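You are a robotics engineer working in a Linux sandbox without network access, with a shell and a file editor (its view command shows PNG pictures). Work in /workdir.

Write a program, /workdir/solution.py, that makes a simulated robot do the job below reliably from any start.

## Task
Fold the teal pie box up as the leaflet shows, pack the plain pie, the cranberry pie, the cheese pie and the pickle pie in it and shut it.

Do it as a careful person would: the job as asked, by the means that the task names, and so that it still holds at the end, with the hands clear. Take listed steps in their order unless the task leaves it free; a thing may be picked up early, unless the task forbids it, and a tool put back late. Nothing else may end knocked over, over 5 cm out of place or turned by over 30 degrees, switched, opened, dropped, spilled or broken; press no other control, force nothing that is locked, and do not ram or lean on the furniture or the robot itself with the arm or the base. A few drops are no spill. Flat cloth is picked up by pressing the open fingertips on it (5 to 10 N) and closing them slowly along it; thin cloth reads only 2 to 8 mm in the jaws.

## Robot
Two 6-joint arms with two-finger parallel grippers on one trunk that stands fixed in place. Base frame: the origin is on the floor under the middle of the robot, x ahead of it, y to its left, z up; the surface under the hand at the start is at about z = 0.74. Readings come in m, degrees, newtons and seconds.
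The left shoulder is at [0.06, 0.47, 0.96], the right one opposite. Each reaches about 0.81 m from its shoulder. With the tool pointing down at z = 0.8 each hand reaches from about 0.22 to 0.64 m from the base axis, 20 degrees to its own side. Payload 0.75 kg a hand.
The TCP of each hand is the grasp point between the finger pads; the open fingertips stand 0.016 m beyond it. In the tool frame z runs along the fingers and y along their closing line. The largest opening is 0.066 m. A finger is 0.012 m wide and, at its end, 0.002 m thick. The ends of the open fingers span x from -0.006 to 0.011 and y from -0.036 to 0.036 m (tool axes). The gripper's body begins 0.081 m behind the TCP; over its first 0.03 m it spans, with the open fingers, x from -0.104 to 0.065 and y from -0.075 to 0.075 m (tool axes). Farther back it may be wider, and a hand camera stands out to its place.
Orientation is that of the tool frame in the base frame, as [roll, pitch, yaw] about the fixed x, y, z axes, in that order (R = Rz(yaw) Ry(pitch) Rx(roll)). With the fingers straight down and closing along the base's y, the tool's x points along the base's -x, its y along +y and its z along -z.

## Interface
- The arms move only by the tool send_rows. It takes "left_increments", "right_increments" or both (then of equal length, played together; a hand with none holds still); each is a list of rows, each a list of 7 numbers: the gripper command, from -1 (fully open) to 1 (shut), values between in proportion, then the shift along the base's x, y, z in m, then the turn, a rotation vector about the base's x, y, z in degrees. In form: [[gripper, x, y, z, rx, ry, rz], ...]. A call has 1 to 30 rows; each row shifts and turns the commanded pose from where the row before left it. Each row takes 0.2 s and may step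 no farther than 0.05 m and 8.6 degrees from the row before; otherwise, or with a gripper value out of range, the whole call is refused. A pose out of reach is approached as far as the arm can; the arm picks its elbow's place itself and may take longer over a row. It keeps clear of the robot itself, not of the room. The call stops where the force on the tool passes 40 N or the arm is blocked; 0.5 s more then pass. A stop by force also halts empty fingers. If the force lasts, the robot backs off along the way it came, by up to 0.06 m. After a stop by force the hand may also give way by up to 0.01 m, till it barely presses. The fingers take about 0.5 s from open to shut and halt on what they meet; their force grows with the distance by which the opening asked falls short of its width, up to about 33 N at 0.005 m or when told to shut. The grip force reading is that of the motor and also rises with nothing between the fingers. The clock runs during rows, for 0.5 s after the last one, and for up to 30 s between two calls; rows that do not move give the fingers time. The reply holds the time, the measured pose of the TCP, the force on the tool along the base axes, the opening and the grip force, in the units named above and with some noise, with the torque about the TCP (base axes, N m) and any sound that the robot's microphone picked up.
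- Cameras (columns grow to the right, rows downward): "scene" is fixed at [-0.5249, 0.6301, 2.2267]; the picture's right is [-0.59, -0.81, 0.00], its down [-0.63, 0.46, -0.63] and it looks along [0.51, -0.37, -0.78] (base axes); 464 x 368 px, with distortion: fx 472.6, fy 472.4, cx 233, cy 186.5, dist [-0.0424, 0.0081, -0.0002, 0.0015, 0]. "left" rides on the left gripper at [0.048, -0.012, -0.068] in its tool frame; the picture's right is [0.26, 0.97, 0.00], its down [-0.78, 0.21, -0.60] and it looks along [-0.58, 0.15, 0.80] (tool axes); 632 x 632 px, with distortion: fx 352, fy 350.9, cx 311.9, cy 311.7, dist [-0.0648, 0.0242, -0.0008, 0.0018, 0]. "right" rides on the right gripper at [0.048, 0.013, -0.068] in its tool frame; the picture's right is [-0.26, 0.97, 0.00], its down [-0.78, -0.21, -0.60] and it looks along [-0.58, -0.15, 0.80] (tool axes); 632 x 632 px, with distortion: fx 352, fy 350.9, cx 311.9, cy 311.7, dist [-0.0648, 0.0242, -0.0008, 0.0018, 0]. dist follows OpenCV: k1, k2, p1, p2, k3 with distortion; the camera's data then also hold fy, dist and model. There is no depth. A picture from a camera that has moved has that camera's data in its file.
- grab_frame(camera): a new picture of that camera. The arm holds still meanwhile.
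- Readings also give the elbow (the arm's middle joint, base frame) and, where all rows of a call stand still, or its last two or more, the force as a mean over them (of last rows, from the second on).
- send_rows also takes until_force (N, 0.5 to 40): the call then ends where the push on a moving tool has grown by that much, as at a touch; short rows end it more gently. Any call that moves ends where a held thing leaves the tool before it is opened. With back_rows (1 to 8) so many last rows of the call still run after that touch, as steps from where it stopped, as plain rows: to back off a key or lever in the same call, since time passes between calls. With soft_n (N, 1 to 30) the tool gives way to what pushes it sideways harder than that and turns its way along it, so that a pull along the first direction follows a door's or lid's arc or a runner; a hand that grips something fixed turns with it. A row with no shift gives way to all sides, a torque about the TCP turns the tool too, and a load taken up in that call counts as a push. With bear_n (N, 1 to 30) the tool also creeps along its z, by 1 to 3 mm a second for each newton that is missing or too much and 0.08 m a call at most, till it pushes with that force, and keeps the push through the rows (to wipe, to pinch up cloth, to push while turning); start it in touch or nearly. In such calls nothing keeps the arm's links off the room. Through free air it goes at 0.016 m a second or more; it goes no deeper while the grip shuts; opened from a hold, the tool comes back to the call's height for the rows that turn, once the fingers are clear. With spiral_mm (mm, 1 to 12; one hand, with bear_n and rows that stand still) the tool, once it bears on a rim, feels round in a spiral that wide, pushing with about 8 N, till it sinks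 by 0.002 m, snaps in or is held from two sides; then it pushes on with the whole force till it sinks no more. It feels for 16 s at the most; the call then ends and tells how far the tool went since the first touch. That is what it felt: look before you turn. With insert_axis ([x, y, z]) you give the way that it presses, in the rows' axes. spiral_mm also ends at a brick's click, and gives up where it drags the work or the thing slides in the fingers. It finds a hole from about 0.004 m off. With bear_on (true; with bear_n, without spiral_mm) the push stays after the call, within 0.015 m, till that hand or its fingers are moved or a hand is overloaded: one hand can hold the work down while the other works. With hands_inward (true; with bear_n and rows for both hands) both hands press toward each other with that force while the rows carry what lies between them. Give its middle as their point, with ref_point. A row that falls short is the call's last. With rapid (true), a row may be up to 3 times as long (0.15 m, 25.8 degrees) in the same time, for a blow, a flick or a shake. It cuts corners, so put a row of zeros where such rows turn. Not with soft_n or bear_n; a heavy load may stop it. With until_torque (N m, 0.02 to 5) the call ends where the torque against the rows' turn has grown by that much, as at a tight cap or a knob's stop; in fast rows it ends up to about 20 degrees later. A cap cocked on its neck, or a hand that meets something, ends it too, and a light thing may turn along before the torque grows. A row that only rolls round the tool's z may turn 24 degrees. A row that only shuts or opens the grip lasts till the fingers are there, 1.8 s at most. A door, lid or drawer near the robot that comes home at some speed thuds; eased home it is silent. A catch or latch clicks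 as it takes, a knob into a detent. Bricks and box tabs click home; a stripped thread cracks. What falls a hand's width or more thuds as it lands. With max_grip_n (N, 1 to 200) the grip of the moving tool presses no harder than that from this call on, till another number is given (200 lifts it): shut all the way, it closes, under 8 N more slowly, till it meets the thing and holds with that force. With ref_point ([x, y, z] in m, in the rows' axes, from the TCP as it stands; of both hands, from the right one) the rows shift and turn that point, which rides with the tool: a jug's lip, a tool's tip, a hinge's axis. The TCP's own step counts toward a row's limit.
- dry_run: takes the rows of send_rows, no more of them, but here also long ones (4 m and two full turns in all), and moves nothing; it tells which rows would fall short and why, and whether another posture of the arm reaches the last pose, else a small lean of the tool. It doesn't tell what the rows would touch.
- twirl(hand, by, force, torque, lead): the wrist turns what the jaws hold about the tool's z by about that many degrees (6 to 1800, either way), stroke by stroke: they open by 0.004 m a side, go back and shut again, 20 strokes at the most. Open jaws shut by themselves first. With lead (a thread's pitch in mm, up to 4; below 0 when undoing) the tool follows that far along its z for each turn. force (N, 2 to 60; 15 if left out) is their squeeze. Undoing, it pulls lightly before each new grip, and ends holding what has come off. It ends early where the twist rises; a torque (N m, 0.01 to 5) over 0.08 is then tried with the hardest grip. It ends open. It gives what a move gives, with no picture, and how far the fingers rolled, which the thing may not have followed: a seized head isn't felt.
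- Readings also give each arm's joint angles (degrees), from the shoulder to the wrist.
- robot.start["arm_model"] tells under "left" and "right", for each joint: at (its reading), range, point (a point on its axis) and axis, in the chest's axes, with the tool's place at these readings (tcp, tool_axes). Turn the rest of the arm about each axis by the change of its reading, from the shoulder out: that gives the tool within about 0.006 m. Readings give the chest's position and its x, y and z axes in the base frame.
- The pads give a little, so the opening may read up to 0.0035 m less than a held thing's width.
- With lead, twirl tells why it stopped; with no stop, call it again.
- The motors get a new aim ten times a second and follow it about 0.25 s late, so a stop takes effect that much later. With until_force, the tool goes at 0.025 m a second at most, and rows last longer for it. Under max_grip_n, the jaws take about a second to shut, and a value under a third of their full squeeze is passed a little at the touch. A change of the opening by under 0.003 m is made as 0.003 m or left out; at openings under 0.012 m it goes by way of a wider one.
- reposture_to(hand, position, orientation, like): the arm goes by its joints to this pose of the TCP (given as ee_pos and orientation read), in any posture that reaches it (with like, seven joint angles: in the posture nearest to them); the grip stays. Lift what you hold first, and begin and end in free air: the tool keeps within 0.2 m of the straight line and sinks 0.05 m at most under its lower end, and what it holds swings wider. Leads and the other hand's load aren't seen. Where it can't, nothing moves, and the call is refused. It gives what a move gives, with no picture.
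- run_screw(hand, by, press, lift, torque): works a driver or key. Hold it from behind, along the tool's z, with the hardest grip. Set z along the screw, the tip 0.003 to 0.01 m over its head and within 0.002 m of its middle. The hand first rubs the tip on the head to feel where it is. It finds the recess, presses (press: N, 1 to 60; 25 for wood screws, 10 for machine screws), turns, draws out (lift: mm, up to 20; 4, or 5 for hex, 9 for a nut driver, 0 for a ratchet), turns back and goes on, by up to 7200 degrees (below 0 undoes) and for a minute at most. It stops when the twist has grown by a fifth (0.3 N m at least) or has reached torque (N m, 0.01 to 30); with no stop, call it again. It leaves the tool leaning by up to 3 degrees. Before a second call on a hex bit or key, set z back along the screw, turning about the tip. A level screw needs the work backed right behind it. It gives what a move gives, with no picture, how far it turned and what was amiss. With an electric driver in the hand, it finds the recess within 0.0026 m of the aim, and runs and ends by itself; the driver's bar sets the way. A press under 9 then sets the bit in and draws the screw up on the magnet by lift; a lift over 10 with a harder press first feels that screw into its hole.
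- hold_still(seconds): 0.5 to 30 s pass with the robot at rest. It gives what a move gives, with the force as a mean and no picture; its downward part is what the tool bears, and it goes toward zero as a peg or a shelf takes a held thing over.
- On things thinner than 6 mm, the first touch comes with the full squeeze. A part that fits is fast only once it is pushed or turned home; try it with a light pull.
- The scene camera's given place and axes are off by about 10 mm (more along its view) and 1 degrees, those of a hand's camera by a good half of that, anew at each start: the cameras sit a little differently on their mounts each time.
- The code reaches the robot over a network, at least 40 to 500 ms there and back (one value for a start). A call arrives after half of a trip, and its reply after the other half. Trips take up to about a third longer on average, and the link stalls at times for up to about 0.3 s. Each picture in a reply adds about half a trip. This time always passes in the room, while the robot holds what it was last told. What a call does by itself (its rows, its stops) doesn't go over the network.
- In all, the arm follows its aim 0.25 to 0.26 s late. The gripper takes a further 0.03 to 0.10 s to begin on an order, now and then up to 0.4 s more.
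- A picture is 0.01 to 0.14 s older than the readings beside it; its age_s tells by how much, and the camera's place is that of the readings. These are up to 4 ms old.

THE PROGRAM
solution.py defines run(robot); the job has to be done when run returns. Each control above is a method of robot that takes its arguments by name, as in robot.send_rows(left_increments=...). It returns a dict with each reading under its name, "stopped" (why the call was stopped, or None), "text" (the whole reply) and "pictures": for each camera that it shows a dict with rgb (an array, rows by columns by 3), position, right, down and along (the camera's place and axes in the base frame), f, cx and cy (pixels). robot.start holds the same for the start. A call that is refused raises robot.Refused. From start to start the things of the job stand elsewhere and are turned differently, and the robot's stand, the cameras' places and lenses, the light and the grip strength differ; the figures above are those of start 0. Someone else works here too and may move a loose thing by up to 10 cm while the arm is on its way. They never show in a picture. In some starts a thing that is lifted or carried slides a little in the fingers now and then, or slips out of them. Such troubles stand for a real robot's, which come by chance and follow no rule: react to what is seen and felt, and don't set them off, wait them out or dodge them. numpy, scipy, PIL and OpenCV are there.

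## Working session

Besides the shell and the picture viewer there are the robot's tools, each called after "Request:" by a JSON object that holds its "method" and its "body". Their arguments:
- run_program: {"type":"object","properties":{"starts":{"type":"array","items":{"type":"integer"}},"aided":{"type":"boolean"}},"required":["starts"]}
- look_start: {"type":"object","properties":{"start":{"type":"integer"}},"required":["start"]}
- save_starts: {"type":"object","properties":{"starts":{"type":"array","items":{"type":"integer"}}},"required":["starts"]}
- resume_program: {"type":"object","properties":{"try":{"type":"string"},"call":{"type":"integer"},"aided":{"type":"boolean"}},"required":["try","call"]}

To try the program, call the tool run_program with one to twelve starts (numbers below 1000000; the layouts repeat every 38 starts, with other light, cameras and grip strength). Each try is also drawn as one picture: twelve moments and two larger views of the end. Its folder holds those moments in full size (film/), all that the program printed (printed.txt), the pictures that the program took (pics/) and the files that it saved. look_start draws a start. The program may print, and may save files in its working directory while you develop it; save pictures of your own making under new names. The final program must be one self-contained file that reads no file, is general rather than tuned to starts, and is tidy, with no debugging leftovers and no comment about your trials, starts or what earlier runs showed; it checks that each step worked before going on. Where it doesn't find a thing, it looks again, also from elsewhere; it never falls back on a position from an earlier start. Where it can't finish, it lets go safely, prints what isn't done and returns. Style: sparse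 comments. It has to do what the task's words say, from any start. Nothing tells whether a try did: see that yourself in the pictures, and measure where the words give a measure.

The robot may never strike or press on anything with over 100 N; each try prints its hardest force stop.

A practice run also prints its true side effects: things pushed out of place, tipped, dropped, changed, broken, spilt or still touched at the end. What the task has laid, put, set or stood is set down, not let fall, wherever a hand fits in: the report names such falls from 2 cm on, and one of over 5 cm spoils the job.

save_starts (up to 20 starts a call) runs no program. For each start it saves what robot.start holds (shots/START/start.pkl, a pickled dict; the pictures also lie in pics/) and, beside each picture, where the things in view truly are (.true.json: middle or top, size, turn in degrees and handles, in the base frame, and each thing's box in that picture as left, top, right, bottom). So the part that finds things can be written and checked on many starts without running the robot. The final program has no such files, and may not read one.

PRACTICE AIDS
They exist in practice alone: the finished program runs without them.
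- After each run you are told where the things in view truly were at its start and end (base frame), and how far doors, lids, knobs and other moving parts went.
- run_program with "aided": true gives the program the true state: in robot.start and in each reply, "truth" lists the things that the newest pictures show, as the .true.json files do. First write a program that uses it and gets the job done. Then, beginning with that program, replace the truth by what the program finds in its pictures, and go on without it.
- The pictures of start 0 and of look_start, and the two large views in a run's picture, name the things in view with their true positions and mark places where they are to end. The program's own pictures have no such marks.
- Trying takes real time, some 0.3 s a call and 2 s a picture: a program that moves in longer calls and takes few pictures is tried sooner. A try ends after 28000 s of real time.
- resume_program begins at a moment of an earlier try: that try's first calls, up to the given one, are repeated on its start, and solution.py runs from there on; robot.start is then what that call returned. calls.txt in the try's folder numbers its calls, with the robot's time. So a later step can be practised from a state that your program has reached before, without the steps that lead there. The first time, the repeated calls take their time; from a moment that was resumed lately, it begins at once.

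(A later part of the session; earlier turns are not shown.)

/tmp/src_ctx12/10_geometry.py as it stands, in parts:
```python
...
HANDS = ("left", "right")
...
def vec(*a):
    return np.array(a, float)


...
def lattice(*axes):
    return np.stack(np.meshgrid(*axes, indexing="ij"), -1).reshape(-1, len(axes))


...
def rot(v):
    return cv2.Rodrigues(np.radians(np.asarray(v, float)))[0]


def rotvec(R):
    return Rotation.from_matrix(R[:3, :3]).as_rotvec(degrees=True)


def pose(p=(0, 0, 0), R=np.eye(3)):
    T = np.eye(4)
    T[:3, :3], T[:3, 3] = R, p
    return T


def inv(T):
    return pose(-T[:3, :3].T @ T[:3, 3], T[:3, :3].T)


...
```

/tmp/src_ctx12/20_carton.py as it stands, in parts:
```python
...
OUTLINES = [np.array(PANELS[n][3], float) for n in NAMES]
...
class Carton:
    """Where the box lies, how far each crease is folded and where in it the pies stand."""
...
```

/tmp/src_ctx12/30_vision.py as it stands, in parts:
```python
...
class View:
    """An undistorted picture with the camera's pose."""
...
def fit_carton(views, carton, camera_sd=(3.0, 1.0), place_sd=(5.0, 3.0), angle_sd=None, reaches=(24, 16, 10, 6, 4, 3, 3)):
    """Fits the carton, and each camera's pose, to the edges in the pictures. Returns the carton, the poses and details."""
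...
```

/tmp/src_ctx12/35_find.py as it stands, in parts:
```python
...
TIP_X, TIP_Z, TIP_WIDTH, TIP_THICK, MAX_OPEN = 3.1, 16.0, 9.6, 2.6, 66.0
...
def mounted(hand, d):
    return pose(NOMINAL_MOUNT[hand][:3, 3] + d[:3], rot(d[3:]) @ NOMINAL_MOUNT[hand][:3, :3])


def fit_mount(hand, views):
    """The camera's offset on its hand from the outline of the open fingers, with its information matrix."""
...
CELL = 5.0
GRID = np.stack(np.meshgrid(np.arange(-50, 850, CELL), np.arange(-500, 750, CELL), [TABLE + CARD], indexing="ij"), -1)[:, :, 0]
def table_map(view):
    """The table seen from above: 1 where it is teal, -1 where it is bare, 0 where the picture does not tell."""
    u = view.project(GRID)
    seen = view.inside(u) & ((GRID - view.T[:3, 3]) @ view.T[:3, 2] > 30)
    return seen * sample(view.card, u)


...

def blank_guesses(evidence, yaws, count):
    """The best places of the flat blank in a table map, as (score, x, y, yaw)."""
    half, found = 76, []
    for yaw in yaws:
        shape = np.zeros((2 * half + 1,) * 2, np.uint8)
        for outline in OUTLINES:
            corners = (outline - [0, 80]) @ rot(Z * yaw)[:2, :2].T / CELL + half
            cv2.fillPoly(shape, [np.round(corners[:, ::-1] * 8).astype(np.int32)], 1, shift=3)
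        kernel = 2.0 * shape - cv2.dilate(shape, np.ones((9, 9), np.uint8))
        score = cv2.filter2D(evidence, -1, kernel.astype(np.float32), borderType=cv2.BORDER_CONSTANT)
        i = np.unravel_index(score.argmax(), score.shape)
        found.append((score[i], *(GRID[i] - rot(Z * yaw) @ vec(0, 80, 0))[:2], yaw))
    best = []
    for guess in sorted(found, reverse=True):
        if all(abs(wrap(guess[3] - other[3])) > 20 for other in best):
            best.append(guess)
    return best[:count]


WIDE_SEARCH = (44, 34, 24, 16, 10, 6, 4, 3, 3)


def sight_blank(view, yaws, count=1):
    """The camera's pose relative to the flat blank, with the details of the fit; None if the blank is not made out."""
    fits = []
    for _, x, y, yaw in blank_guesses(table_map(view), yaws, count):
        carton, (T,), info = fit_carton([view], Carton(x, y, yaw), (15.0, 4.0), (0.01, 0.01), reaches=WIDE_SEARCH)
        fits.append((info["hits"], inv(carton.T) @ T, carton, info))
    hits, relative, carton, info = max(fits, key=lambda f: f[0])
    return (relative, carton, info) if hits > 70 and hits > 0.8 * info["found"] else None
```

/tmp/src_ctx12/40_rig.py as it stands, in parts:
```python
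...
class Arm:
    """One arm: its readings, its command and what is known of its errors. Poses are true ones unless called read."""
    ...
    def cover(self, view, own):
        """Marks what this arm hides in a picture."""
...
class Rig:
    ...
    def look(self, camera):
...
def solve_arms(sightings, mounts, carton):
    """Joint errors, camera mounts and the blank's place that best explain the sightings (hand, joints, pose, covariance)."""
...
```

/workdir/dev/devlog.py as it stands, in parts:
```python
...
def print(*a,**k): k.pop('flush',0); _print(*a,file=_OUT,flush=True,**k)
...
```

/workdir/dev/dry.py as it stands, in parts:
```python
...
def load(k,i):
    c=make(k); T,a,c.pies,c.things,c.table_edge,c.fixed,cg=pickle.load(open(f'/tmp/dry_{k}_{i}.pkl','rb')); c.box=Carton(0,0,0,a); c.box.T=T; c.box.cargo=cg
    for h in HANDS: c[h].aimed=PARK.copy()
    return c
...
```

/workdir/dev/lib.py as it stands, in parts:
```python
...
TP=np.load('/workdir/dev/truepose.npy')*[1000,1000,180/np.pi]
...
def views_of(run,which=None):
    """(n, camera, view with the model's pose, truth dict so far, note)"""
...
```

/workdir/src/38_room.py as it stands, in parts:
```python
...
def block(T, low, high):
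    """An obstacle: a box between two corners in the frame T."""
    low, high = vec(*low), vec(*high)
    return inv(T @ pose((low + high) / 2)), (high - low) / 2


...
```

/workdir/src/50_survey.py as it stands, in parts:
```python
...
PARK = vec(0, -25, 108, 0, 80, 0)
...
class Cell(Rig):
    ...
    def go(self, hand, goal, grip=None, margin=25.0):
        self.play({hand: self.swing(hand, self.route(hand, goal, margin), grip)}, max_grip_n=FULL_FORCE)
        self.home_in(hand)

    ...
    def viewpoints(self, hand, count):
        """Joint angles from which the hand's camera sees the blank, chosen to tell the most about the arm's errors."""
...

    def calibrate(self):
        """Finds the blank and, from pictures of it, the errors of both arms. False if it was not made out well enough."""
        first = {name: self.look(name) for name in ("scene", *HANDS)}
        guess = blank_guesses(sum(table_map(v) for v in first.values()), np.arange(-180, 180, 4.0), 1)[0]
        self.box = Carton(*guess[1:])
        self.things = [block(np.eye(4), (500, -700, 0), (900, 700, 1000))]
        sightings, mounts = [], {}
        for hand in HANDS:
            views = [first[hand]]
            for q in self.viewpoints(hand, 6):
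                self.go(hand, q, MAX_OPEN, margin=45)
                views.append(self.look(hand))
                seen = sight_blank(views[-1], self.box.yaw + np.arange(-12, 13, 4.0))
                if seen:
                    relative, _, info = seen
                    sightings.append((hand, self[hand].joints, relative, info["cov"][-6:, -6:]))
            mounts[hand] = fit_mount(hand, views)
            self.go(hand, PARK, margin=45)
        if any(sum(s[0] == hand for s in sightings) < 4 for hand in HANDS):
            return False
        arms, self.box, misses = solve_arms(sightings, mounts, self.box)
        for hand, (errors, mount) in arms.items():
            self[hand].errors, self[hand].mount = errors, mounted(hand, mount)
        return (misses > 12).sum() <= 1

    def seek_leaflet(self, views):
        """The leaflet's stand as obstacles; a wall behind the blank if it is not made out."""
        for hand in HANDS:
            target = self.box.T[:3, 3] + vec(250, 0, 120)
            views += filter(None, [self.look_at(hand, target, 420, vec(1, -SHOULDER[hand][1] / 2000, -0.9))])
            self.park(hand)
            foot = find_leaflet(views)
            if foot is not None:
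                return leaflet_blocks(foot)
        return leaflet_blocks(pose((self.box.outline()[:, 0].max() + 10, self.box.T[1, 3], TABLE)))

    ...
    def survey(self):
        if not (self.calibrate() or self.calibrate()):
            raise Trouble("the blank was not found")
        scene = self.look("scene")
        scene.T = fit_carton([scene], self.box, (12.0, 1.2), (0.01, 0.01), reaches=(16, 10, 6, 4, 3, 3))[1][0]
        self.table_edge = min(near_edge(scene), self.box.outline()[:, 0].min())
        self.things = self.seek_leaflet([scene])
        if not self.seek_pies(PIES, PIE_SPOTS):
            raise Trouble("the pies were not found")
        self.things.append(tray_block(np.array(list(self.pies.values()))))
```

```bash
cd /workdir && cat src/77_pies.py src/80_close.py src/90_job.py; cat dev/build.py; cat dev/exp/full.py dev/exp/util.py dev/p.py
```

```text
# ---------------------------------------------------------------- the pies

PIE_FORCE, PIE_WIDTH = 4.0, 2 * PIE_RADIUS
PACKED_TOP = CARD + PIE_HEIGHT
SLOTS = [vec(x, y, PACKED_TOP) for y in (38, -34) for x in (36, -36)]


def pie_grasp(top, heading, tilt):
    """The tool's pose with upright pads on the sides of a pie."""
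    R = rot(Z * heading) @ rot(Y * tilt) @ aim(-Z, X)
    return pose(top - Z * 14 - R @ vec(TIP_X, 0, TIP_Z - 7.5), R)


def carry_stops(box, source, target, tilt, headings):
    """Above the pie, round it, shut; up, across and down; open and away."""
    way = np.linspace(source, target, 7)
    P = box.outline()
    below = P[np.linalg.norm(P[:, None, :2] - np.linspace(source, target, 30)[:, :2], axis=-1).min(1) < 60, 2]
    level = max(below.max(initial=0), PIE_TOP + 5) + 16 + PIE_HEIGHT
    first, last = pie_grasp(source, headings[0], tilt), pie_grasp(target, headings[1], tilt)
    across = [pie_grasp(vec(*p[:2], level), heading, tilt) for p, heading in zip(way, np.linspace(*headings, 7))]
    return [Stop(T, opening, NO_FORCE, box) for T, opening in [
        (shifted(first, Z * 55), MAX_OPEN), (first, MAX_OPEN), (shifted(first, Z * 12), PIE_WIDTH), *((T, PIE_WIDTH) for T in across),
        (shifted(last, Z * 25), PIE_WIDTH), (last, PIE_WIDTH + 9), (shifted(last, Z * 30), PIE_WIDTH + 9),
        (shifted(last, Z * 70), PIE_WIDTH + 9)]]


class Packer(LidFolder):
    def pie_grasps(self, hand, top, tilt, opening):
        """The headings, best first with their costs, from which a hand gets at a pie."""
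        headings, found = np.arange(-180, 180, 15.0), []
        ends = np.array([pie_grasp(top, heading, tilt) for heading in headings])
        room = np.minimum(*(ease(inverses(hand, pose(Z * z) @ ends) - self[hand].errors[:6]) for z in (0, 70)))
        for heading, T, slack in zip(headings[room > 3], ends[room > 3], room[room > 3]):
            stops = [Stop(shifted(T, Z * z), opening, NO_FORCE, self.box) for z in (0, 25)]
            Q = self.joints_along(hand, stops)
            gap = -1 if Q is None else self.room_along(hand, Q, stops, ["floor"])
            if gap >= 0:
                found.append((6 / slack + 3 / (gap + 2), heading))
        return sorted(found)[:5]

    def plan_carry(self, kind, slot):
        source, groups = self.pies.pop(kind), []
        for hand in HANDS:
            options = []
            for tilt in range(-42, 43, 7):
                picks = self.pie_grasps(hand, source, tilt, MAX_OPEN)
                options += [(a + b + (tilt / 45) ** 2 + abs(end - start) / 400, 0,
                             lambda box, how=(tilt, (start, end)): carry_stops(box, self.pies.get(kind, source), box.at(*slot), *how))
                            for b, heading in (self.pie_grasps(hand, self.box.at(*slot), tilt, PIE_WIDTH + 9) if picks else ())
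                            for a, start in picks for end in (heading - 360, heading, heading + 360) if abs(end - start) < 200]
            groups.append((hand, options, ["floor"], None, 6))
        plan = self.best_of(groups)
        self.pies[kind] = source
        return plan

    def has_pie(self, hand):
        return self[hand].grip == 0 and PIE_WIDTH - 15 < self[hand].opening < PIE_WIDTH + 4

    def set_down(self, hand, down):
        self.move(hand, [shifted(down, Z * 14)], step=5, carrying=True)
        self.home_in(hand, 1.5, carrying=True)
        self.move(hand, [down], step=2.5, carrying=True)
        self.grip(hand, PIE_WIDTH + 9, 3)
        self.move(hand, [shifted(down, Z * z) for z in (30, 70)], step=5)

    def carry(self, plan, kind, slot):
        """Takes a pie where it is seen and sets it down in its slot, or puts it back if the way there is cut short."""
        hand, arm = plan.hand, self[plan.hand]
        self.park(self.other(hand))
        self.take_up(plan)
        top, share = fit_pie(self.look(hand), self.pies[kind], 3.0)
        if share < 0.4 or np.linalg.norm(top - self.pies[kind]) > 16:
            raise Astray(f"the {kind} pie is not where it was")
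        self.pies[kind] = top
        way = [stop.T for stop in plan.stops(self.box)]
        self.move(hand, [shifted(way[1], Z * 28)], step=5)
        self.home_in(hand, 1.5)
        self.move(hand, way[1:2], step=4)
        self.grip(hand, 0, 8, max_grip_n=PIE_FORCE)
        taken, held = arm.T, apply(inv(arm.T), top)
        try:
            for part, step in ((way[2:3], 4), (way[3:-4], 12), ([], 0)):
                if not self.has_pie(hand):
                    raise Astray(f"the {kind} pie is not in the fingers")
                if part:
                    self.move(hand, part, step=step, turn=4, carrying=True)
            view = self.look(hand)
            top, share = fit_pie(view, apply(arm.T, held), 4.0)
            self.pies[kind] = top if share > 0.3 else apply(arm.T, held)
            self.observe(hand, view)
            turn = way[-3][:3, :3]
            self.set_down(hand, pose(self.box.at(*slot) - turn @ apply(inv(arm.T), self.pies[kind]), turn))
            self.pies[kind] = self.box.at(*slot)
        except Astray:
            self.pies[kind] = vec(*apply(arm.T, held)[:2], PIE_TOP)
            if self.has_pie(hand):
                self.move(hand, [shifted(T, Z * (way[3] - T)[2, 3]) for T in (arm.T, taken)], step=10, carrying=True)
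                self.set_down(hand, taken)
                self.pies[kind] = apply(taken, held)
            raise
# ---------------------------------------------------------------- shutting the lid

LID_AJAR = 70.0
# The front hand's tilt, place and push; the rear hand's tilt and downward push.
SHUTTING = ((30, -115, 0, 29, 3), (30, -100, 1.5, 29, 3), (30, -90, 3, 29, 3), (34, -82, 4.5, 29, 4), (40, -76, 6, 29, 5),
            (42, -75, 6, 29, 6), (42, -75, 6, 26, 8), (42, -75, 6, 23, 10), (42, -76, 6, 20, 12), (42, -78, 6, 17, 12),
            (42, -86, 3, 15, 11), (42, -110, 0, 14, 10), (42, -130, 0, 10, 12), (42, -130, 0, 8, 15))


def fork(end, tilt, yaw, flip):
    """A tool orientation in the box frame that points at the rear (end 1) or front (-1) with one finger over the other, and the lower finger."""
    R = rot(Z * yaw) @ aim(vec(0, -end * sin(tilt), -cos(tilt)), flip * X)
    return R, -end * flip


def rear_stops(box, u, yaw, flip):
    """The lower finger sets the back wall upright; then the hand turns about it, and the upper finger brings the lid over."""
    def stop(tilt, y, force, back=90.0, z=36.0):
        R, low = fork(1, tilt, yaw * tilt / 70, flip)
        opening = MAX_OPEN if force else (height - 39) / sin(tilt)
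        T = pose(vec(u, y, z) - R @ fingertip(opening, low), R)
        tip = apply(T, fingertip(opening + 2 * TIP_THICK, -low)) - vec(0, 91.5 + 44.9 * cos(back), CARD / 2 + 44.9 * sin(back))
        shape = box.bent({"back": back, "lid": max(max(atan(tip[2], tip[1]) + 1, 52 * (y < far)) - back, box.angles["lid"])})
        return Stop(box.T @ T, opening, box.way(0, -force, 0) - Z * 3 * cos(tilt) * (force > 0), shape, -box.way(*Y))

    back, slope = box.angles["back"], np.clip(box.angles["back"] + box.angles["lid"], 25, 89)
    height = np.clip(box.point("lid", 0, 309.6)[2] - TABLE - 35, 55, 100)
    far = 132 + 44.9 * cos(back) + (height - 44.9 * sin(back)) * cos(slope) / sin(slope)
    return [stop(68, far + 25, 0, back)] + [stop(68, y, f, b) for y, f, b in zip(np.linspace(far - 18, 93, 5), (0, 1, 2, 4, 7), np.linspace(back, 90, 5))] + \
        [stop(tilt, 93, force) for tilt, force in ((60, 8), (52, 8), (44, 7), (37, 5), (31, 3))]


def fence_stops(box, u, yaw, flip):
    """The shut fingers stand against the front wall."""
    R = box.T[:3, :3] @ fork(-1, 46, yaw, flip)[0]
    T = touching(box, "front", u, -124, R, 0, 0)
    return [Stop(shifted(T, box.way(0, -25, 30)), 0, NO_FORCE, box), Stop(shifted(T, box.way(0, -6, 0)), 0, NO_FORCE, box), Stop(T, 0, NO_FORCE, box)]


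def horn_stops(box, u, yaw, flip):
    """The back of the shut fingers pushes the flap's edge in over the front wall and leads it down like a shoehorn."""
    def stop(tilt, y, force, z=58.0):
        R, low = fork(-1, tilt, yaw, flip)
        return Stop(box.T @ pose(vec(u, y, z) - R @ fingertip(2 * TIP_THICK, -low), R), 0, box.way(0, force, 0), box)

    return [stop(32, -140, 0, 62)] + [stop(*row[:3]) for row in SHUTTING] + [stop(42, -150, 0, 90)]


def press_stops(box, u, yaw, flip):
    """The rear hand turns on about its lower finger, so that the upper one presses the lid down; the last three stops leave it."""
    def stop(tilt, forward, down, y=93.0, z=36.0):
        R, low = fork(1, tilt, yaw * tilt / 70, flip)
        shape = box.bent({"back": 90, "lid": np.interp(tilt, [8, 31], [90, LID_AJAR]), "flap": 90})
        return Stop(box.T @ pose(vec(u, y, z) - R @ fingertip(MAX_OPEN, low), R), MAX_OPEN, box.way(0, -forward, -down), shape)

    return [stop(tilt, force + 1, down) for _, _, force, tilt, down in SHUTTING] + \
        [stop(10, 0, 0, 98, 40), stop(14, 0, 0, 110, 70), stop(25, 0, 0, 135, 115)]


class Closer(Packer):
    def plan_shut(self):
        """Plans for the rear and the front hand, with the joint cost in the first; None if either has none."""
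        ajar = {"back": 90, "lid": LID_AJAR}
        hows = [(abs(u) / 30 + (yaw / 20) ** 2, (u, yaw, flip)) for u in (0, -20, 20) for yaw in range(-20, 21, 10) for flip in (-1, 1)]
        rear, front = HANDS[::1 if cos(self.box.yaw) > 0 else -1]
        pushes = self.choose(rear, [(k, -how[2], lambda box, how=how: rear_stops(box, *how) + press_stops(box, *how)) for k, how in hows],
                             ["back", "lid"], tries=30)
        guides = self.choose(front, [(k, 0, lambda box, how=how: fence_stops(box, *how) + horn_stops(box.bent(ajar | {"flap": 90}), *how))
                                     for k, how in hows], ["front", "ridge", "inner", "flap", "lid"], tries=30)
        return pushes and guides and pushes._replace(cost=(pushes.cost + guides.cost) / 2, hold=guides)

    def shut(self, plan):
        """Brings the lid over with its wings inside the sides, tucks the flap in and presses the lid home."""
        rear, front, count = plan.hand, plan.hold.hand, len(SHUTTING)
        self.take_up(plan._replace(hold=None))
        self.observe(rear)
        pushes = plan.stops(self.box)[:-count - 3]
        fence = self.begin(plan.hold)[:3]
        self.stroke(front, fence)
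        self.duet({rear: pushes, front: [fence[-1]._replace(push=-0.8 * stop.push * [1, 1, 0]) for stop in pushes]})
        self.box = self.box.bent({"back": 90, "lid": LID_AJAR})
        guides = plan.hold.stops(self.box)[3:]
        self.stroke(front, [fence[1], guides[0]])
        self.observe(front)
        guides, pushes = plan.hold.stops(self.box)[4:], plan.stops(self.box)[-count - 3:]
        extra, turn = np.zeros((2, 3)), self.box.T[:3, :3]
        for push, guide in zip(pushes[:count], guides):
            self.duet({hand: [stop._replace(T=shifted(stop.T, turn @ e))] for hand, stop, e in zip((rear, front), (push, guide), extra)}, 4)
            lags = np.array([self[rear].lag, self[front].lag]) @ turn - extra
            lags[1, 1] -= lags[0, 1]
            extra = np.clip(extra + 0.6 * lags * [0, 1, 1], [[0, -9, -12], [0, -5, -5]], [[0, 5, 5], [0, 12, 12]])
        self.pause(20)
        self.duet({rear: pushes[count:], front: guides[-1:] * 3})
        self.box = self.box.bent({"lid": 90, "flap": 90})
        return front
# ---------------------------------------------------------------- the job

# Places (x, y, yaw) at which the arms get at the carton well.
NEAR_SIDE, FAR_SIDE, MIDDLE = [(430, 70, 28), (440, 10, -28)], [(335, 60, 24), (335, 20, -24)], [(385, 45, -4)]
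PACKING = [(345, -10, 0)]
LID_RANGE = {"back": (0, 95), "lid": (0, 100)}


class Job(Closer):
    def recover(self, doubts):
        """Draws the hands back and finds the carton anew."""
        for _ in range(3):
            try:
                for hand in sorted(HANDS, key=lambda h: h in self.holding):
                    self.back_off(hand)
                hand = min(HANDS, key=lambda h: np.linalg.norm(SHOULDER[h] - self.box.T[:3, 3]))
                self.park(self.other(hand))
                return self.inspect(hand, doubts, 2)
            except Astray as error:
                last = error
        raise Trouble(last)

    def work(self, what, done, doubts, stroke, tries=6, looks=1):
        """Makes strokes, looking at the result of each, until a step is seen to be done."""
        self.in_vain = []
        for attempt in range(tries + 1):
            before = self.box.angles
            if done(before):
                return
            if attempt == tries:
                raise Trouble(what)
            try:
                hand = stroke(before, attempt)
                self.back_off(hand)
                self.inspect(hand, doubts, looks)
                self.wary = True
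            except Astray:
                self.recover(doubts)
                self.wary = False
            gained = sum(abs(self.box.angles[crease] - before[crease]) for crease in doubts) > 5
            self.in_vain = [] if gained or self.last_way is None else self.in_vain + [self.last_way]

    def edge_height(self, edge):
        return self.box.point(edge.panel, *edge.places[0][0])[2] - TABLE - CARD / 2

    def fold_side(self, s):
        edge, spots = side_edge(s), FAR_SIDE if s * cos(self.box.yaw) > 0 else NEAR_SIDE

        def stroke(angles, attempt):
            angle = angles[edge.crease]
            if angle < 6:
                return self.nip(self.situate(lambda: self.plan_nip(edge, 36, min(16 + attempt / 2, 18)), spots, 1.6))
            peak = 147 if angle < 70 else np.clip(147 + 1.4 * (90 - angle), 150, 158)
            return self.hook(self.situate(lambda: self.plan_hook(edge, peak), spots, 2.2), 30)

        self.work(f"the {edge.crease} wall is not up", lambda a: a[edge.crease] > 84,
                  {edge.crease: (0, 108)} | {ear + SIGN[s]: (-60, 20) for ear in ("fear", "bear")}, stroke, 9)

    def fold_ear(self, ear):
        def stroke(_, attempt):
            self.turn_round()
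            return self.sweep(self.situate(lambda: self.plan_ear(ear, min(134 + 4 * attempt, 146)), MIDDLE, 1.45), 8)

        self.work(f"the {ear} ear is not in", lambda a: a[ear] > 68, {ear: (-60, 105)}, stroke)

    def fold_front(self):
        def stroke(angles, attempt):
            self.fixed = set()
            if angles["front"] < 35 and self.edge_height(front_edge()) < 8:
                return self.prop(self.situate(self.plan_prop, MIDDLE, 1.2))
            if angles["front"] < 35:
                return self.hook(self.situate(lambda: self.plan_hook(front_edge(), 90), MIDDLE, 1.2), 3)
            return self.roll(self.situate(self.plan_roll, MIDDLE, 1.0))

        self.work("the front wall is not locked", lambda a: self.fixed and a["front"] > 80,
                  {"front": (0, 99), "ridge": (0, 99), "inner": (0, 108)}, stroke, 9)

    def raise_lid(self):
        edge = lid_edge("lid", {"back": 11, "flap": 5})

        def stroke(angles, attempt):
            if self.edge_height(edge) < 24:
                return self.nip(self.situate(lambda: self.plan_nip(edge, min(30 + 3 * attempt, 39), 8), MIDDLE, 1.1))
            return self.play_plan(self.situate(lambda: self.plan_raise(min(6 + attempt, 10)), MIDDLE, 1.3), -6, 30)

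        self.work("the back wall is not up", lambda a: a["back"] > 33, LID_RANGE | {"flap": (-30, 45)}, stroke)

    def fold_hem(self, panel, enough, bend):
        def stroke(angles, attempt):
            if angles[panel] < 58 or panel == "flap":
                return self.play_plan(self.situate(lambda: self.plan_bend(panel, bend + 2 * attempt), MIDDLE, 1.4), -6, 3)
            return self.play_plan(self.situate(lambda: self.plan_clamp(panel, min(160 + 2 * attempt, 168)), MIDDLE, 1.6), -3, 10)

        self.work(f"the lid's {panel} is not folded in", lambda a: a[panel] > enough, LID_RANGE | {panel: (-15, 120)}, stroke)

    def slots(self):
        shoulder = min(SHOULDER.values(), key=lambda p: np.linalg.norm(p - self.pies[PIES[-1]]))
        return sorted(SLOTS, key=lambda slot: -np.linalg.norm(self.box.at(*slot) - shoulder))

    def stow(self, kind):
        self.box = self.box.holding(apply(inv(self.box.T), self.pies.pop(kind)))

    def plan_packing(self):
        """The dearest of the plans for the pies and for the lid after them; None if one of them has none."""
        box, pies, plans = self.box, dict(self.pies), [self.plan_shut()]
        for kind, slot in zip(PIES, self.slots()):
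            if plans[-1]:
                plans.append(self.plan_carry(kind, slot))
                self.pies[kind] = self.box.at(*slot)
                self.stow(kind)
        self.box, self.pies = box, pies
        return plans[-1] and max(plans, key=lambda plan: plan.cost)

    def pack(self, kind, slot):
        def miss():
            return np.linalg.norm((self.pies[kind] - self.box.at(*slot))[:2])

        for _ in range(6):
            source = self.pies[kind]
            try:
                plan = self.situate(lambda: self.plan_carry(kind, slot), PACKING, np.inf)
                self.carry(plan, kind, slot)
                self.pies[kind], share = fit_pie(self.look(plan.hand), self.pies[kind])
                if share > 0.3 and miss() < 12:
                    return self.stow(kind)
            except Astray:
                self.recover({})
            if not self.seek_pies(list(self.pies), [self.pies[kind], source, self.box.at(*slot), *PIE_SPOTS]):
                break
            if miss() < 12:
                return self.stow(kind)
        raise Trouble(f"the {kind} pie is not packed")

    def pack_pies(self):
        for hand in HANDS:
            self.let_go(hand)
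        try:
            self.seek_pies(PIES, [np.mean(list(self.pies.values()), 0), *self.pies.values()])
            self.situate(self.plan_packing, PACKING, 3.6)
        except Astray:
            self.recover({})
        for kind, slot in zip(PIES, self.slots()):
            self.pack(kind, slot)

    def shut_lid(self):
        self.work("the lid is not shut", lambda a: a["back"] + a["lid"] > 177, {"back": (21, 96), "lid": (0, 99), "flap": (-9, 100)},
                  lambda *_: self.shut(self.situate(self.plan_shut, PACKING, 1.5)), 3, 2)

    def steps(self):
        far = lambda: 1 if cos(self.box.yaw) > 0 else -1
        return [
            ("finding the things", self.survey),
            ("folding up the sides", lambda: [self.fold_side(s * far()) for s in (1, -1)]),
            ("folding in the front ears", lambda: [self.fold_ear("fear" + n) for n in SIGN.values()]),
            ("locking the front wall", self.fold_front),
            ("folding in the back ears", lambda: [self.fold_ear("bear" + n) for n in SIGN.values()]),
            ("raising the back wall", self.raise_lid),
            ("folding the wings", lambda: [self.fold_hem("wing" + n, 89, 124) for n in SIGN.values()]),
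            ("folding the flap", lambda: self.fold_hem("flap", 48, 106)),
            ("packing the pies", self.pack_pies),
            ("shutting the lid", self.shut_lid),
        ]

    def withdraw(self):
        for act in (self.back_off, self.park):
            for hand in sorted(HANDS, key=lambda h: h in self.holding):
                try:
                    act(hand)
                except Trouble as error:
                    print(f"The {hand} hand is not clear: {error}")


def run(robot):
    job = Job(robot)
    steps = job.steps()
    for index, (_, step) in enumerate(steps):
        try:
            step()
        except (Trouble, robot.Refused) as error:
            print(f"Stopped: {error}. Not done: {', '.join(name for name, _ in steps[index:])}.")
            break
    else:
        print("The box is folded, packed and shut.")
    if job.box is not None:
        job.withdraw()
"""build.py [EXP [RUN:CKPT]]"""
import sys, glob, base64, pickle
parts=[open(f).read() for f in sorted(glob.glob('/workdir/src/*.py'))]
if len(sys.argv)>1:
    res=''
    if len(sys.argv)>2:
        r,name=sys.argv[2].split(':'); f=glob.glob(f'/workdir/runs/{r if "_" in r else "%03d_*"%int(r)}')[0]
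        if name.isdigit():
            L=open(f+'/log.pkl','rb')
            while (e:=pickle.load(L))['n']!=int(name): pass
            b=e['note']['state']
        else: b=open(f+f'/ck_{name}.pkl','rb').read()
        res=base64.b64encode(b).decode()
        print('resume',f,'call',pickle.loads(b)['n'])
    parts.append(f'RESUME="{res}"\n'+open('/workdir/dev/devlog.py').read()); parts.append(open('/workdir/dev/exp/util.py').read()); parts.append(open(f'/workdir/dev/exp/{sys.argv[1]}.py').read())
open('/workdir/solution.py','w').write('\n\n'.join(p.rstrip('\n')+'\n' for p in parts))
compile(open('/workdir/solution.py').read(),'solution.py','exec')
def run(robot): job(robot)
import time as _t, traceback as _tb
def lagof(c,h): return inv(c.box.T)[:3,:3]@c[h].lag
I=lambda v:np.round(v).astype(int).tolist()
def desc(c,plan):
    if plan is None: return print('no plan')
    s=plan.stops(c.box); T=inv(c.box.T)@s[1].T; Q=c.joints_along(plan.hand,s); hold=plan.hold
    print(f'PLAN {plan.cost:.2f} {plan.hand[0]}{plan.finger:+d} at {I(T[:3,3])} z {I(T[:3,2]*100)} y {I(T[:3,1]*100)} ease {-1 if Q is None else ease(Q).min():.0f}', '' if hold is None or isinstance(hold,Plan) else f'hold {I(hold[:2,3])}')
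def truths(c):
    t=c.robot.truth; return {k:t[n]['now'] for k,n in TNAME.items() if n in t and t[n]['n']==c.robot.n}
class Dev(Job):
    verbose=False
    def say(c,*a): print(c.robot.n,*a,flush=True)
    def inspect(c,hand,doubts,least=1):
        n=c.robot.n; c.robot.tag=('inspect',doubts)
        try: super().inspect(hand,doubts,least)
        finally: c.robot.tag=None
        t=truths(c); a=c.box.angles
        c.say('SEE',hand[0],I(c.box.T[:2,3]),round(c.box.yaw),' '.join(f'{k}={a[k]:.0f}/{t.get(k,np.nan):.0f}'+'!'*int(abs(a[k]-t.get(k,a[k]))>4.5) for k in CREASES if k in doubts and k not in c.fixed or abs(a[k]-t.get(k,a[k]))>4.5),'||',tangles(c,doubts))
    def observe(c,hand,view=None):
        T=c.box.T; c.robot.tag=('observe',)
        try: super().observe(hand,view)
        finally: c.robot.tag=None
        d=inv(T)@c.box.T
        if np.linalg.norm(d[:2,3])>4 or abs(d[1,0])>0.035: c.say('  moved',hand[0],d[:2,3],round(atan(d[1,0],d[0,0]),1),tangles(c))
    def pause(c,s):
        if s:
            h=next((h for h in HANDS if h in c.holding),None) or 'left'; w=c.other(h); c.look('scene'); c.say('  peak',tangles(c),'lag',lagof(c,w))
        super().pause(s)
    def drive(c,hand,stops,**k):
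        ok=super().drive(hand,stops,**k)
        if not ok or k.get('follow'): c.look('scene'); c.say('  drive',ok,'lag',lagof(c,hand),tangles(c))
        return ok
    def take_up(c,plan): print(c.robot.n,end=' '); desc(c,plan); super().take_up(plan)
    def recover(c,doubts): c.say('RECOVER',_tb.format_exc().splitlines()[-1][:150]); super().recover(doubts)
    def slide_box(c,T): c.say('SLIDE to',I(T[:2,3]),round(atan(T[1,0],T[0,0]))); return super().slide_box(T)
    def work(c,what,*a):
        c.say('==',what); super().work(what,*a)
    def carry(c,plan,kind,slot):
        p=lambda:I(np.array(c.robot.truth[kind+' pie']['centre'])*1000) if kind+' pie' in c.robot.truth else None
        c.say('CARRY',kind,I(c.pies[kind]),p())
        try: super().carry(plan,kind,slot)
        except Astray as e: c.say('  astray',e); raise
def tr(c,cam,tag=''):
    c.look(cam); print(c.robot.n,tag,'||',tangles(c))
def job(robot,first=0,last=99):
    t0=_t.time(); c=begin(robot,Dev)
    for i,(name,step) in enumerate(c.steps()):
        if first<=i<=last:
            try: step()
            except Exception as e:
                c.say('FAILED',name,repr(e)); 
                if not isinstance(e,Trouble): print(*_tb.format_exc().splitlines()[-7:-1],sep='\n')
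                break
            ckpt(c,f's{i}')
    else: c.say('DONE')
    c.withdraw(); c.look('scene'); _LAST.clear(); c.say('END',tangles(c),f'real {_t.time()-t0:.0f}')
    return c
"""p.py RUN [START] [FROM [TO]] : compact log"""
import sys,glob,re,os
a=sys.argv[1:]+['*','0','99999'][len(sys.argv)-2:]
for d in sorted(glob.glob(f'/workdir/runs/{int(a[0]):03d}_start{a[1]}')):
    print('####',os.path.basename(d)); seen={}; last=''
    for l in open(d+'/dev.txt'):
        l=l.rstrip(); m=re.match(r'(\d+) ',l)
        if re.search('CKPT|stops so far|^ +[~^]+$',l): continue
        def f(m):
            k,v=m[1],m[2]; e,t=(float(x) for x in v.split('/')); o=seen.get(k); seen[k]=(e,t)
            return '' if o and abs(o[0]-e)<5 and abs(o[1]-t)<5 else m[0]
        if ' SEE ' in l: l=re.sub(r' ([a-z]+[+-]?)=(-?\d+/-?\d+)!',f,l)
        if m and not int(a[2])<=int(m[1])<=int(a[3]): continue
        l=re.sub(r'  +',' ',l).replace(', ',',').replace('. ',' ').replace('.]',']').replace('[ ','[').replace('<run_path>.','')
        l=re.sub(r'\(the readings.*|; the commanded.*| \|\| *$| ease \d+','',l); l=re.sub(r'(lag )\[(.*?)\]',lambda m:'lag '+','.join(str(round(float(x))) for x in m[2].replace(',',' ').split()),l)
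        if 'PLAN' in l and not os.environ.get('V'): l=re.sub(r' z \[.*?\] y \[.*?\]','',l)
        if l.split(' ',1)[-1]!=last: print(l[:160])
        last=l.split(' ',1)[-1]
```

```bash
cd /workdir && cp -r src /tmp/src_ctx13 && cat > /tmp/s30b.py <<'E'
exec(open('/workdir/dev/lib.py').read())
import time
d='/workdir/runs/076_start30'
rng=np.random.default_rng(0)
for n,h,v,tr,note in views_of(d):
    if h!='right' or note['box'] is None or n==35: continue
    T,ang=note['box']; c=Carton(0,0,0,ang); c.T=T
    T0=v.T.copy(); out=[]; t=time.time()
    for dz in (0,-25,25,-50,50):
        v.T=pose(Z*dz)@T0
        g=blank_guesses(table_map(v), c.yaw+np.arange(-12,13,4.0),1)[0]
        carton,(Tc,),info=fit_carton([v],Carton(*g[1:]),(15.0,4.0),(0.01,0.01),reaches=WIDE_SEARCH)
        rel=inv(carton.T)@Tc; true=Carton(*TP[30]).T@rel
        out.append(f"{g[0]:.0f}:{info['hits']}/{info['found']}/{info['share']:.2f}")
        if info['share']>0.75: best=true
    print(n,*out,f'{time.time()-t:.1f}s', (best-T0)[:3,3],rotvec(best@inv(T0)))
E
python3 /tmp/s30b.py
```

```text
20 4134:221/236/0.83 4206:246/259/0.93 4212:165/178/0.62 2910:95/106/0.39 4332:120/128/0.41 0.6s [ -6.68   6.67 -13.04] [-5.34 -3.95  9.02]
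22 4886:95/126/0.44 3982:112/138/0.56 4742:45/70/0.14 2948:55/67/0.31 4587:51/77/0.14 0.5s [-93.65 -49.95 -30.58] [ 29.98  25.33 -66.45]
24 2495:56/68/0.30 1820:25/41/0.16 3315:190/192/0.90 1301:21/32/0.18 3754:75/100/0.32 0.4s [-1.57 16.97  8.56] [-3.2  -6.89  6.05]
26 2118:58/78/0.28 1546:34/38/0.20 2800:218/219/0.93 1044:30/33/0.21 3319:94/114/0.39 0.4s [-4.49 16.97 10.93] [-3.1  -8.16  3.39]
29 4269:192/201/0.93 3771:185/199/0.90 4317:191/201/0.93 3027:61/63/0.31 4390:86/94/0.28 0.5s [ -0.41   6.91 -18.32] [-6.33 -4.53  5.55]
31 4369:223/240/0.91 3593:127/162/0.56 4467:227/239/0.93 2741:54/78/0.25 4717:175/198/0.75 0.5s [ 3.45  5.69 -7.77] [-4.99 -5.75  7.16]
56 4174:87/120/0.35 3555:154/166/0.71 4596:71/92/0.22 2734:84/111/0.45 4596:83/107/0.21 0.5s [-145.77  -65.28   23.94] [ 33.42  22.66 -79.71]
61 4483:114/118/0.43 4696:304/305/0.95 4605:105/110/0.41 4697:304/306/0.95 4634:102/110/0.38 0.6s [ 7.73  8.29 -2.46] [-6.98 -4.26  5.99]
66 4587:149/178/0.53 3829:141/169/0.52 4575:111/123/0.31 2905:87/109/0.40 4689:123/134/0.34 0.6s [ -30.69 -176.91   27.82] [ 12.82  37.66 -63.12]
69 1911:80/91/0.51 1470:55/61/0.36 2553:121/127/0.49 1115:46/57/0.39 3404:143/158/0.59 0.4s [ 116.36 -288.53   95.21] [-19.43   8.73  80.79]
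71 2201:102/113/0.74 1684:82/86/0.65 2635:126/133/0.85 1271:41/50/0.50 3088:78/102/0.53 0.4s [  1.51 -11.09  30.33] [-1.14 -1.7   4.12]
74 2960:17/23/0.09 2873:156/158/0.91 3227:19/23/0.09 2308:144/148/0.85 3539:15/23/0.06 0.5s [ -9.94  12.43 -22.65] [-3.04 -1.06  9.23]
```

```bash
cd /workdir && python3 - <<'E'
import re
p='src/35_find.py'; s=open(p).read()
i=s.index('def sight_blank')
s=s[:i]+'''def sight_blank(view, yaw):
    """The camera's pose relative to the flat blank, with its covariance; None if the blank is not made out."""
    view, T, best = copy.copy(view), view.T, {"share": 0}
    for tilt in sorted(lattice(*[(0, -7.0, 7.0)] * 2, (0, -20.0, 20.0)), key=lambda d: np.linalg.norm(d / [7, 7, 25])):
        view.T = pose(T[:3, 3] + Z * tilt[2], rot(tilt * [1, 1, 0]) @ T[:3, :3])
        guess = blank_guess(table_map(view), yaw + np.arange(-16, 17, 4.0))
        carton, (camera,), info = fit_carton([view], guess, (15.0, 5.0), (0.01, 0.01), reaches=WIDE_SEARCH)
        if info["hits"] > 70 and info["share"] > best["share"]:
            best = info | {"relative": inv(carton.T) @ camera}
        if best["share"] > 0.85:
            break
    return (best["relative"], best["cov"][-6:, -6:]) if best["share"] > 0.7 else None
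'''
a=s.index('def blank_guesses'); b=s.index('WIDE_SEARCH =')
s=s[:a]+'''def blank_guess(evidence, yaws):
    """The flat blank where it best matches a table map."""
    half, found = 76, []
    for yaw in yaws:
        shape = np.zeros((2 * half + 1,) * 2, np.uint8)
        for outline in OUTLINES:
            corners = (outline - [0, 80]) @ rot(Z * yaw)[:2, :2].T / CELL + half
            cv2.fillPoly(shape, [np.round(corners[:, ::-1] * 8).astype(np.int32)], 1, shift=3)
        kernel = 2.0 * shape - cv2.dilate(shape, np.ones((9, 9), np.uint8))
        score = cv2.filter2D(evidence, -1, kernel.astype(np.float32), borderType=cv2.BORDER_CONSTANT)
        i = np.unravel_index(score.argmax(), score.shape)
        found.append((score[i], *(GRID[i] - rot(Z * yaw) @ vec(0, 80, 0))[:2], yaw))
    return Carton(*max(found)[1:])


'''+s[b:]
open(p,'w').write(s)

p='src/50_survey.py'; s=open(p).read()
a=s.index('    def calibrate(self):'); b=s.index('    def seek_leaflet')
s=s[:a]+'''    def calibrate(self, sightings):
        """Finds the blank and, adding sightings of it, the errors of both arms. False if it was not made out well enough."""
        first = {name: self.look(name) for name in ("scene", *HANDS)}
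        self.box = blank_guess(sum(table_map(v) for v in first.values()), np.arange(-180, 180, 4.0))
        self.things = [block(np.eye(4), (500, -700, 0), (900, 700, 1000))]
        mounts = {}
        for hand in HANDS:
            views = [first[hand]]
            for q in self.viewpoints(hand, 6):
                self.go(hand, q, MAX_OPEN, margin=45)
                views.append(self.look(hand))
                seen = sight_blank(views[-1], self.box.yaw)
                if seen:
                    sightings.append((hand, self[hand].joints, *seen))
            mounts[hand] = fit_mount(hand, views)
            self.go(hand, PARK, margin=45)
        if not sightings:
            return False
        arms, box, misses = solve_arms(sightings, mounts, self.box)
        agreeing = [sighting[0] for sighting, miss in zip(sightings, misses) if miss < 12]
        if min(map(agreeing.count, HANDS)) < 5:
            return False
        self.box = box
        for hand, (errors, mount) in arms.items():
            self[hand].errors, self[hand].mount = errors, mounted(hand, mount)
        return True

'''+s[b:]
s=s.replace('''        if not (self.calibrate() or self.calibrate()):
''','''        sightings = []
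        if not any(self.calibrate(sightings) for _ in range(4)):
''')
open(p,'w').write(s)
E
grep -n "blank_guess" -r src dev | head
cat > /tmp/s30c.py <<'E'
exec(open('/workdir/dev/lib.py').read())
import time
for d in sys.argv[1:]:
    s=int(d.split('start')[1]); sight=[]; views={h:[] for h in HANDS}; box=None; t=time.time(); cnt=0
    L=open(d+'/log.pkl','rb'); last=None; sh=[]
    while cnt<12:
        e=pickle.load(L); r=e['reply']
        if 'left_ee_pos' in r: last=r
        if e['name']!='grab_frame' or e['note']['box'] is None: continue
        h=e['kw']['camera']
        if h=='scene': continue
        c=r['pictures'][h]; c['rgb']=cv2.imdecode(c['rgb'],1); v=View(c); A=Arm(h,last); v.T=A.T@A.mount
        for g in HANDS: Arm(g,last).cover(v,g==h)
        box=Carton(0,0,0); box.T=e['note']['box'][0]; views[h].append(v); cnt+=1
        seen=sight_blank(v,box.yaw)
        if seen: sight.append((h,A.joints,*seen))
    mounts={h:fit_mount(h,views[h]) for h in HANDS}
    arms,b,m=solve_arms(sight,mounts,box)
    print(d[5:],''.join(x[0][0] for x in sight),np.round(m).astype(int),'err',(vec(*b.T[:2,3],b.yaw)-TP[s]).round(1),'maxq',[np.abs(arms[h][0][:6]).max().round(1) for h in HANDS],f'{time.time()-t:.0f}s')
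E
python3 /tmp/s30c.py runs/076_* runs/075_*
```

```text
src/35_find.py:82:def blank_guess(evidence, yaws):
src/35_find.py:105:        guess = blank_guess(table_map(view), yaw + np.arange(-16, 17, 4.0))
src/50_survey.py:156:        self.box = blank_guess(sum(table_map(v) for v in first.values()), np.arange(-180, 180, 4.0))
dev/t_find.py:7:    g=blank_guesses(sum(table_map(v) for v in V.values()),np.arange(-180,180,5),2)
076_start10 llllllrrrrrr [0 1 2 2 2 1 7 2 2 1 1 1] err [1.3 0.1 0.3] maxq [np.float64(2.9), np.float64(1.8)] 20s
076_start13 llllllrrrrrr [2 2 1 2 1 2 2 3 1 1 1 1] err [3.4 1.9 0.7] maxq [np.float64(2.3), np.float64(2.7)] 7s
076_start17 llllllrrrrrr [2 1 1 3 1 1 2 1 1 1 1 1] err [-2.9  2.3  0.1] maxq [np.float64(4.5), np.float64(1.9)] 6s
076_start2 llllllrrrrrr [2 3 2 2 1 1 1 1 1 1 1 1] err [ 2.6 -0.4  0.1] maxq [np.float64(0.9), np.float64(3.6)] 4s
076_start22 llllllrrrrrr [1 1 1 2 0 2 1 1 1 1 1 2] err [-1.2  1.3  0.6] maxq [np.float64(2.2), np.float64(4.3)] 10s
076_start25 llllllrrrrrr [2 3 2 1 2 1 3 3 1 2 1 1] err [ 7.5  1.3 -0.5] maxq [np.float64(4.1), np.float64(3.5)] 4s
076_start26 llllllrrrrrr [2 1 2 2 2 3 1 2 1 1 2 3] err [ 3.7  5.7 -0.1] maxq [np.float64(5.7), np.float64(3.6)] 9s
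076_start28 llllllrrrrrr [1 2 2 2 2 3 2 2 1 2 0 2] err [-2.6 -1.1 -0. ] maxq [np.float64(1.2), np.float64(2.0)] 7s
076_start30 llllllrrrrrr [1 1 1 1 0 2 2 2 2 1 3 2] err [  3.8 -10.3  -0.8] maxq [np.float64(3.2), np.float64(8.7)] 6s
076_start4 llllllrrrrrr [2 2 2 2 1 1 2 3 1 2 2 2] err [ 4.5 -0.9  0.4] maxq [np.float64(5.4), np.float64(2.2)] 4s
076_start6 llllllrrrrr [1 2 2 2 1 1 2 1 1 1 2] err [ 3.6 -2.7 -0.1] maxq [np.float64(5.7), np.float64(3.2)] 8s
076_start7 llllllrrrrrr [1 1 1 2 1 1 2 2 2 2 1 1] err [ 8.1 -0.4  0.3] maxq [np.float64(0.9), np.float64(3.7)] 6s
075_start0 llllllrrrrrr [1 1 1 1 1 2 1 0 1 2 1 1] err [0.4 2.6 0.4] maxq [np.float64(2.2), np.float64(3.1)] 9s
075_start1 llllllrrrrrr [2 2 1 2 2 1 2 2 1 1 1 1] err [3.4 2.5 0.6] maxq [np.float64(4.0), np.float64(1.4)] 4s
075_start14 llllllrrrrrr [1 2 1 1 1 1 1 2 1 1 1 2] err [ 2.7 -2.1 -0.3] maxq [np.float64(1.7), np.float64(1.8)] 6s
075_start16 llllllrrrrrr [1 1 2 3 2 3 2 2 2 1 2 3] err [ 1.1 -0.7  0.5] maxq [np.float64(4.3), np.float64(2.4)] 8s
075_start24 llllllrrrrrr [1 3 2 2 1 1 1 1 2 1 2 2] err [-6.   0.6  0.3] maxq [np.float64(2.6), np.float64(3.4)] 3s
075_start33 llllllrrrrrr [1 2 2 2 1 1 2 2 2 2 3 1] err [2.9 0.5 0.1] maxq [np.float64(3.6), np.float64(5.2)] 6s
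075_start5 llllllrrrrrr [1 2 1 2 1 2 1 2 1 2 1 2] err [-5.2 -2.3  0.1] maxq [np.float64(2.3), np.float64(1.3)] 7s
075_start9 llllllrrrrrr [1 1 1 1 2 1 1 1 1 1 1 1] err [-0.8  1.7  0.6] maxq [np.float64(1.9), np.float64(1.7)] 7s
```

```bash
cd /workdir && cat > /tmp/errs.py <<'E'
exec(open('/workdir/dev/lib.py').read())
A=[]
for d in sorted(_g.glob('/workdir/runs/07[3-6]_*')):
    f=d+'/ck_s0.pkl'
    if os.path.exists(f):
        s=pickle.load(open(f,'rb'))
        for h in HANDS: A.append(s['arms'][h]['errors'])
A=np.array(A); print(len(A)); print(A.mean(0),A.std(0),np.abs(A).max(0),sep='\n')
E
python3 /tmp/errs.py; sed -i 's/    print(d\[5:\],/    print(arms["right"][0]); print(d[5:],/' /tmp/s30c.py; python3 /tmp/s30c.py runs/076_start30
```

```text
54
[ 0.04 -0.26  0.1   0.44 -0.3  -0.49  0.01 -0.02 -0.04  0.08]
[0.98 0.41 0.35 2.38 1.21 2.32 0.02 0.07 0.16 0.21]
[2.36 1.   0.95 5.38 2.74 5.68 0.05 0.2  0.51 0.91]
[ 1.59  0.68 -0.37 -8.66  1.47 -0.33 -0.03  0.01  0.17 -0.13]
076_start30 llllllrrrrrr [1 1 1 1 0 2 2 2 2 1 3 2] err [  3.8 -10.3  -0.8] maxq [np.float64(3.2), np.float64(8.7)] 6s
```

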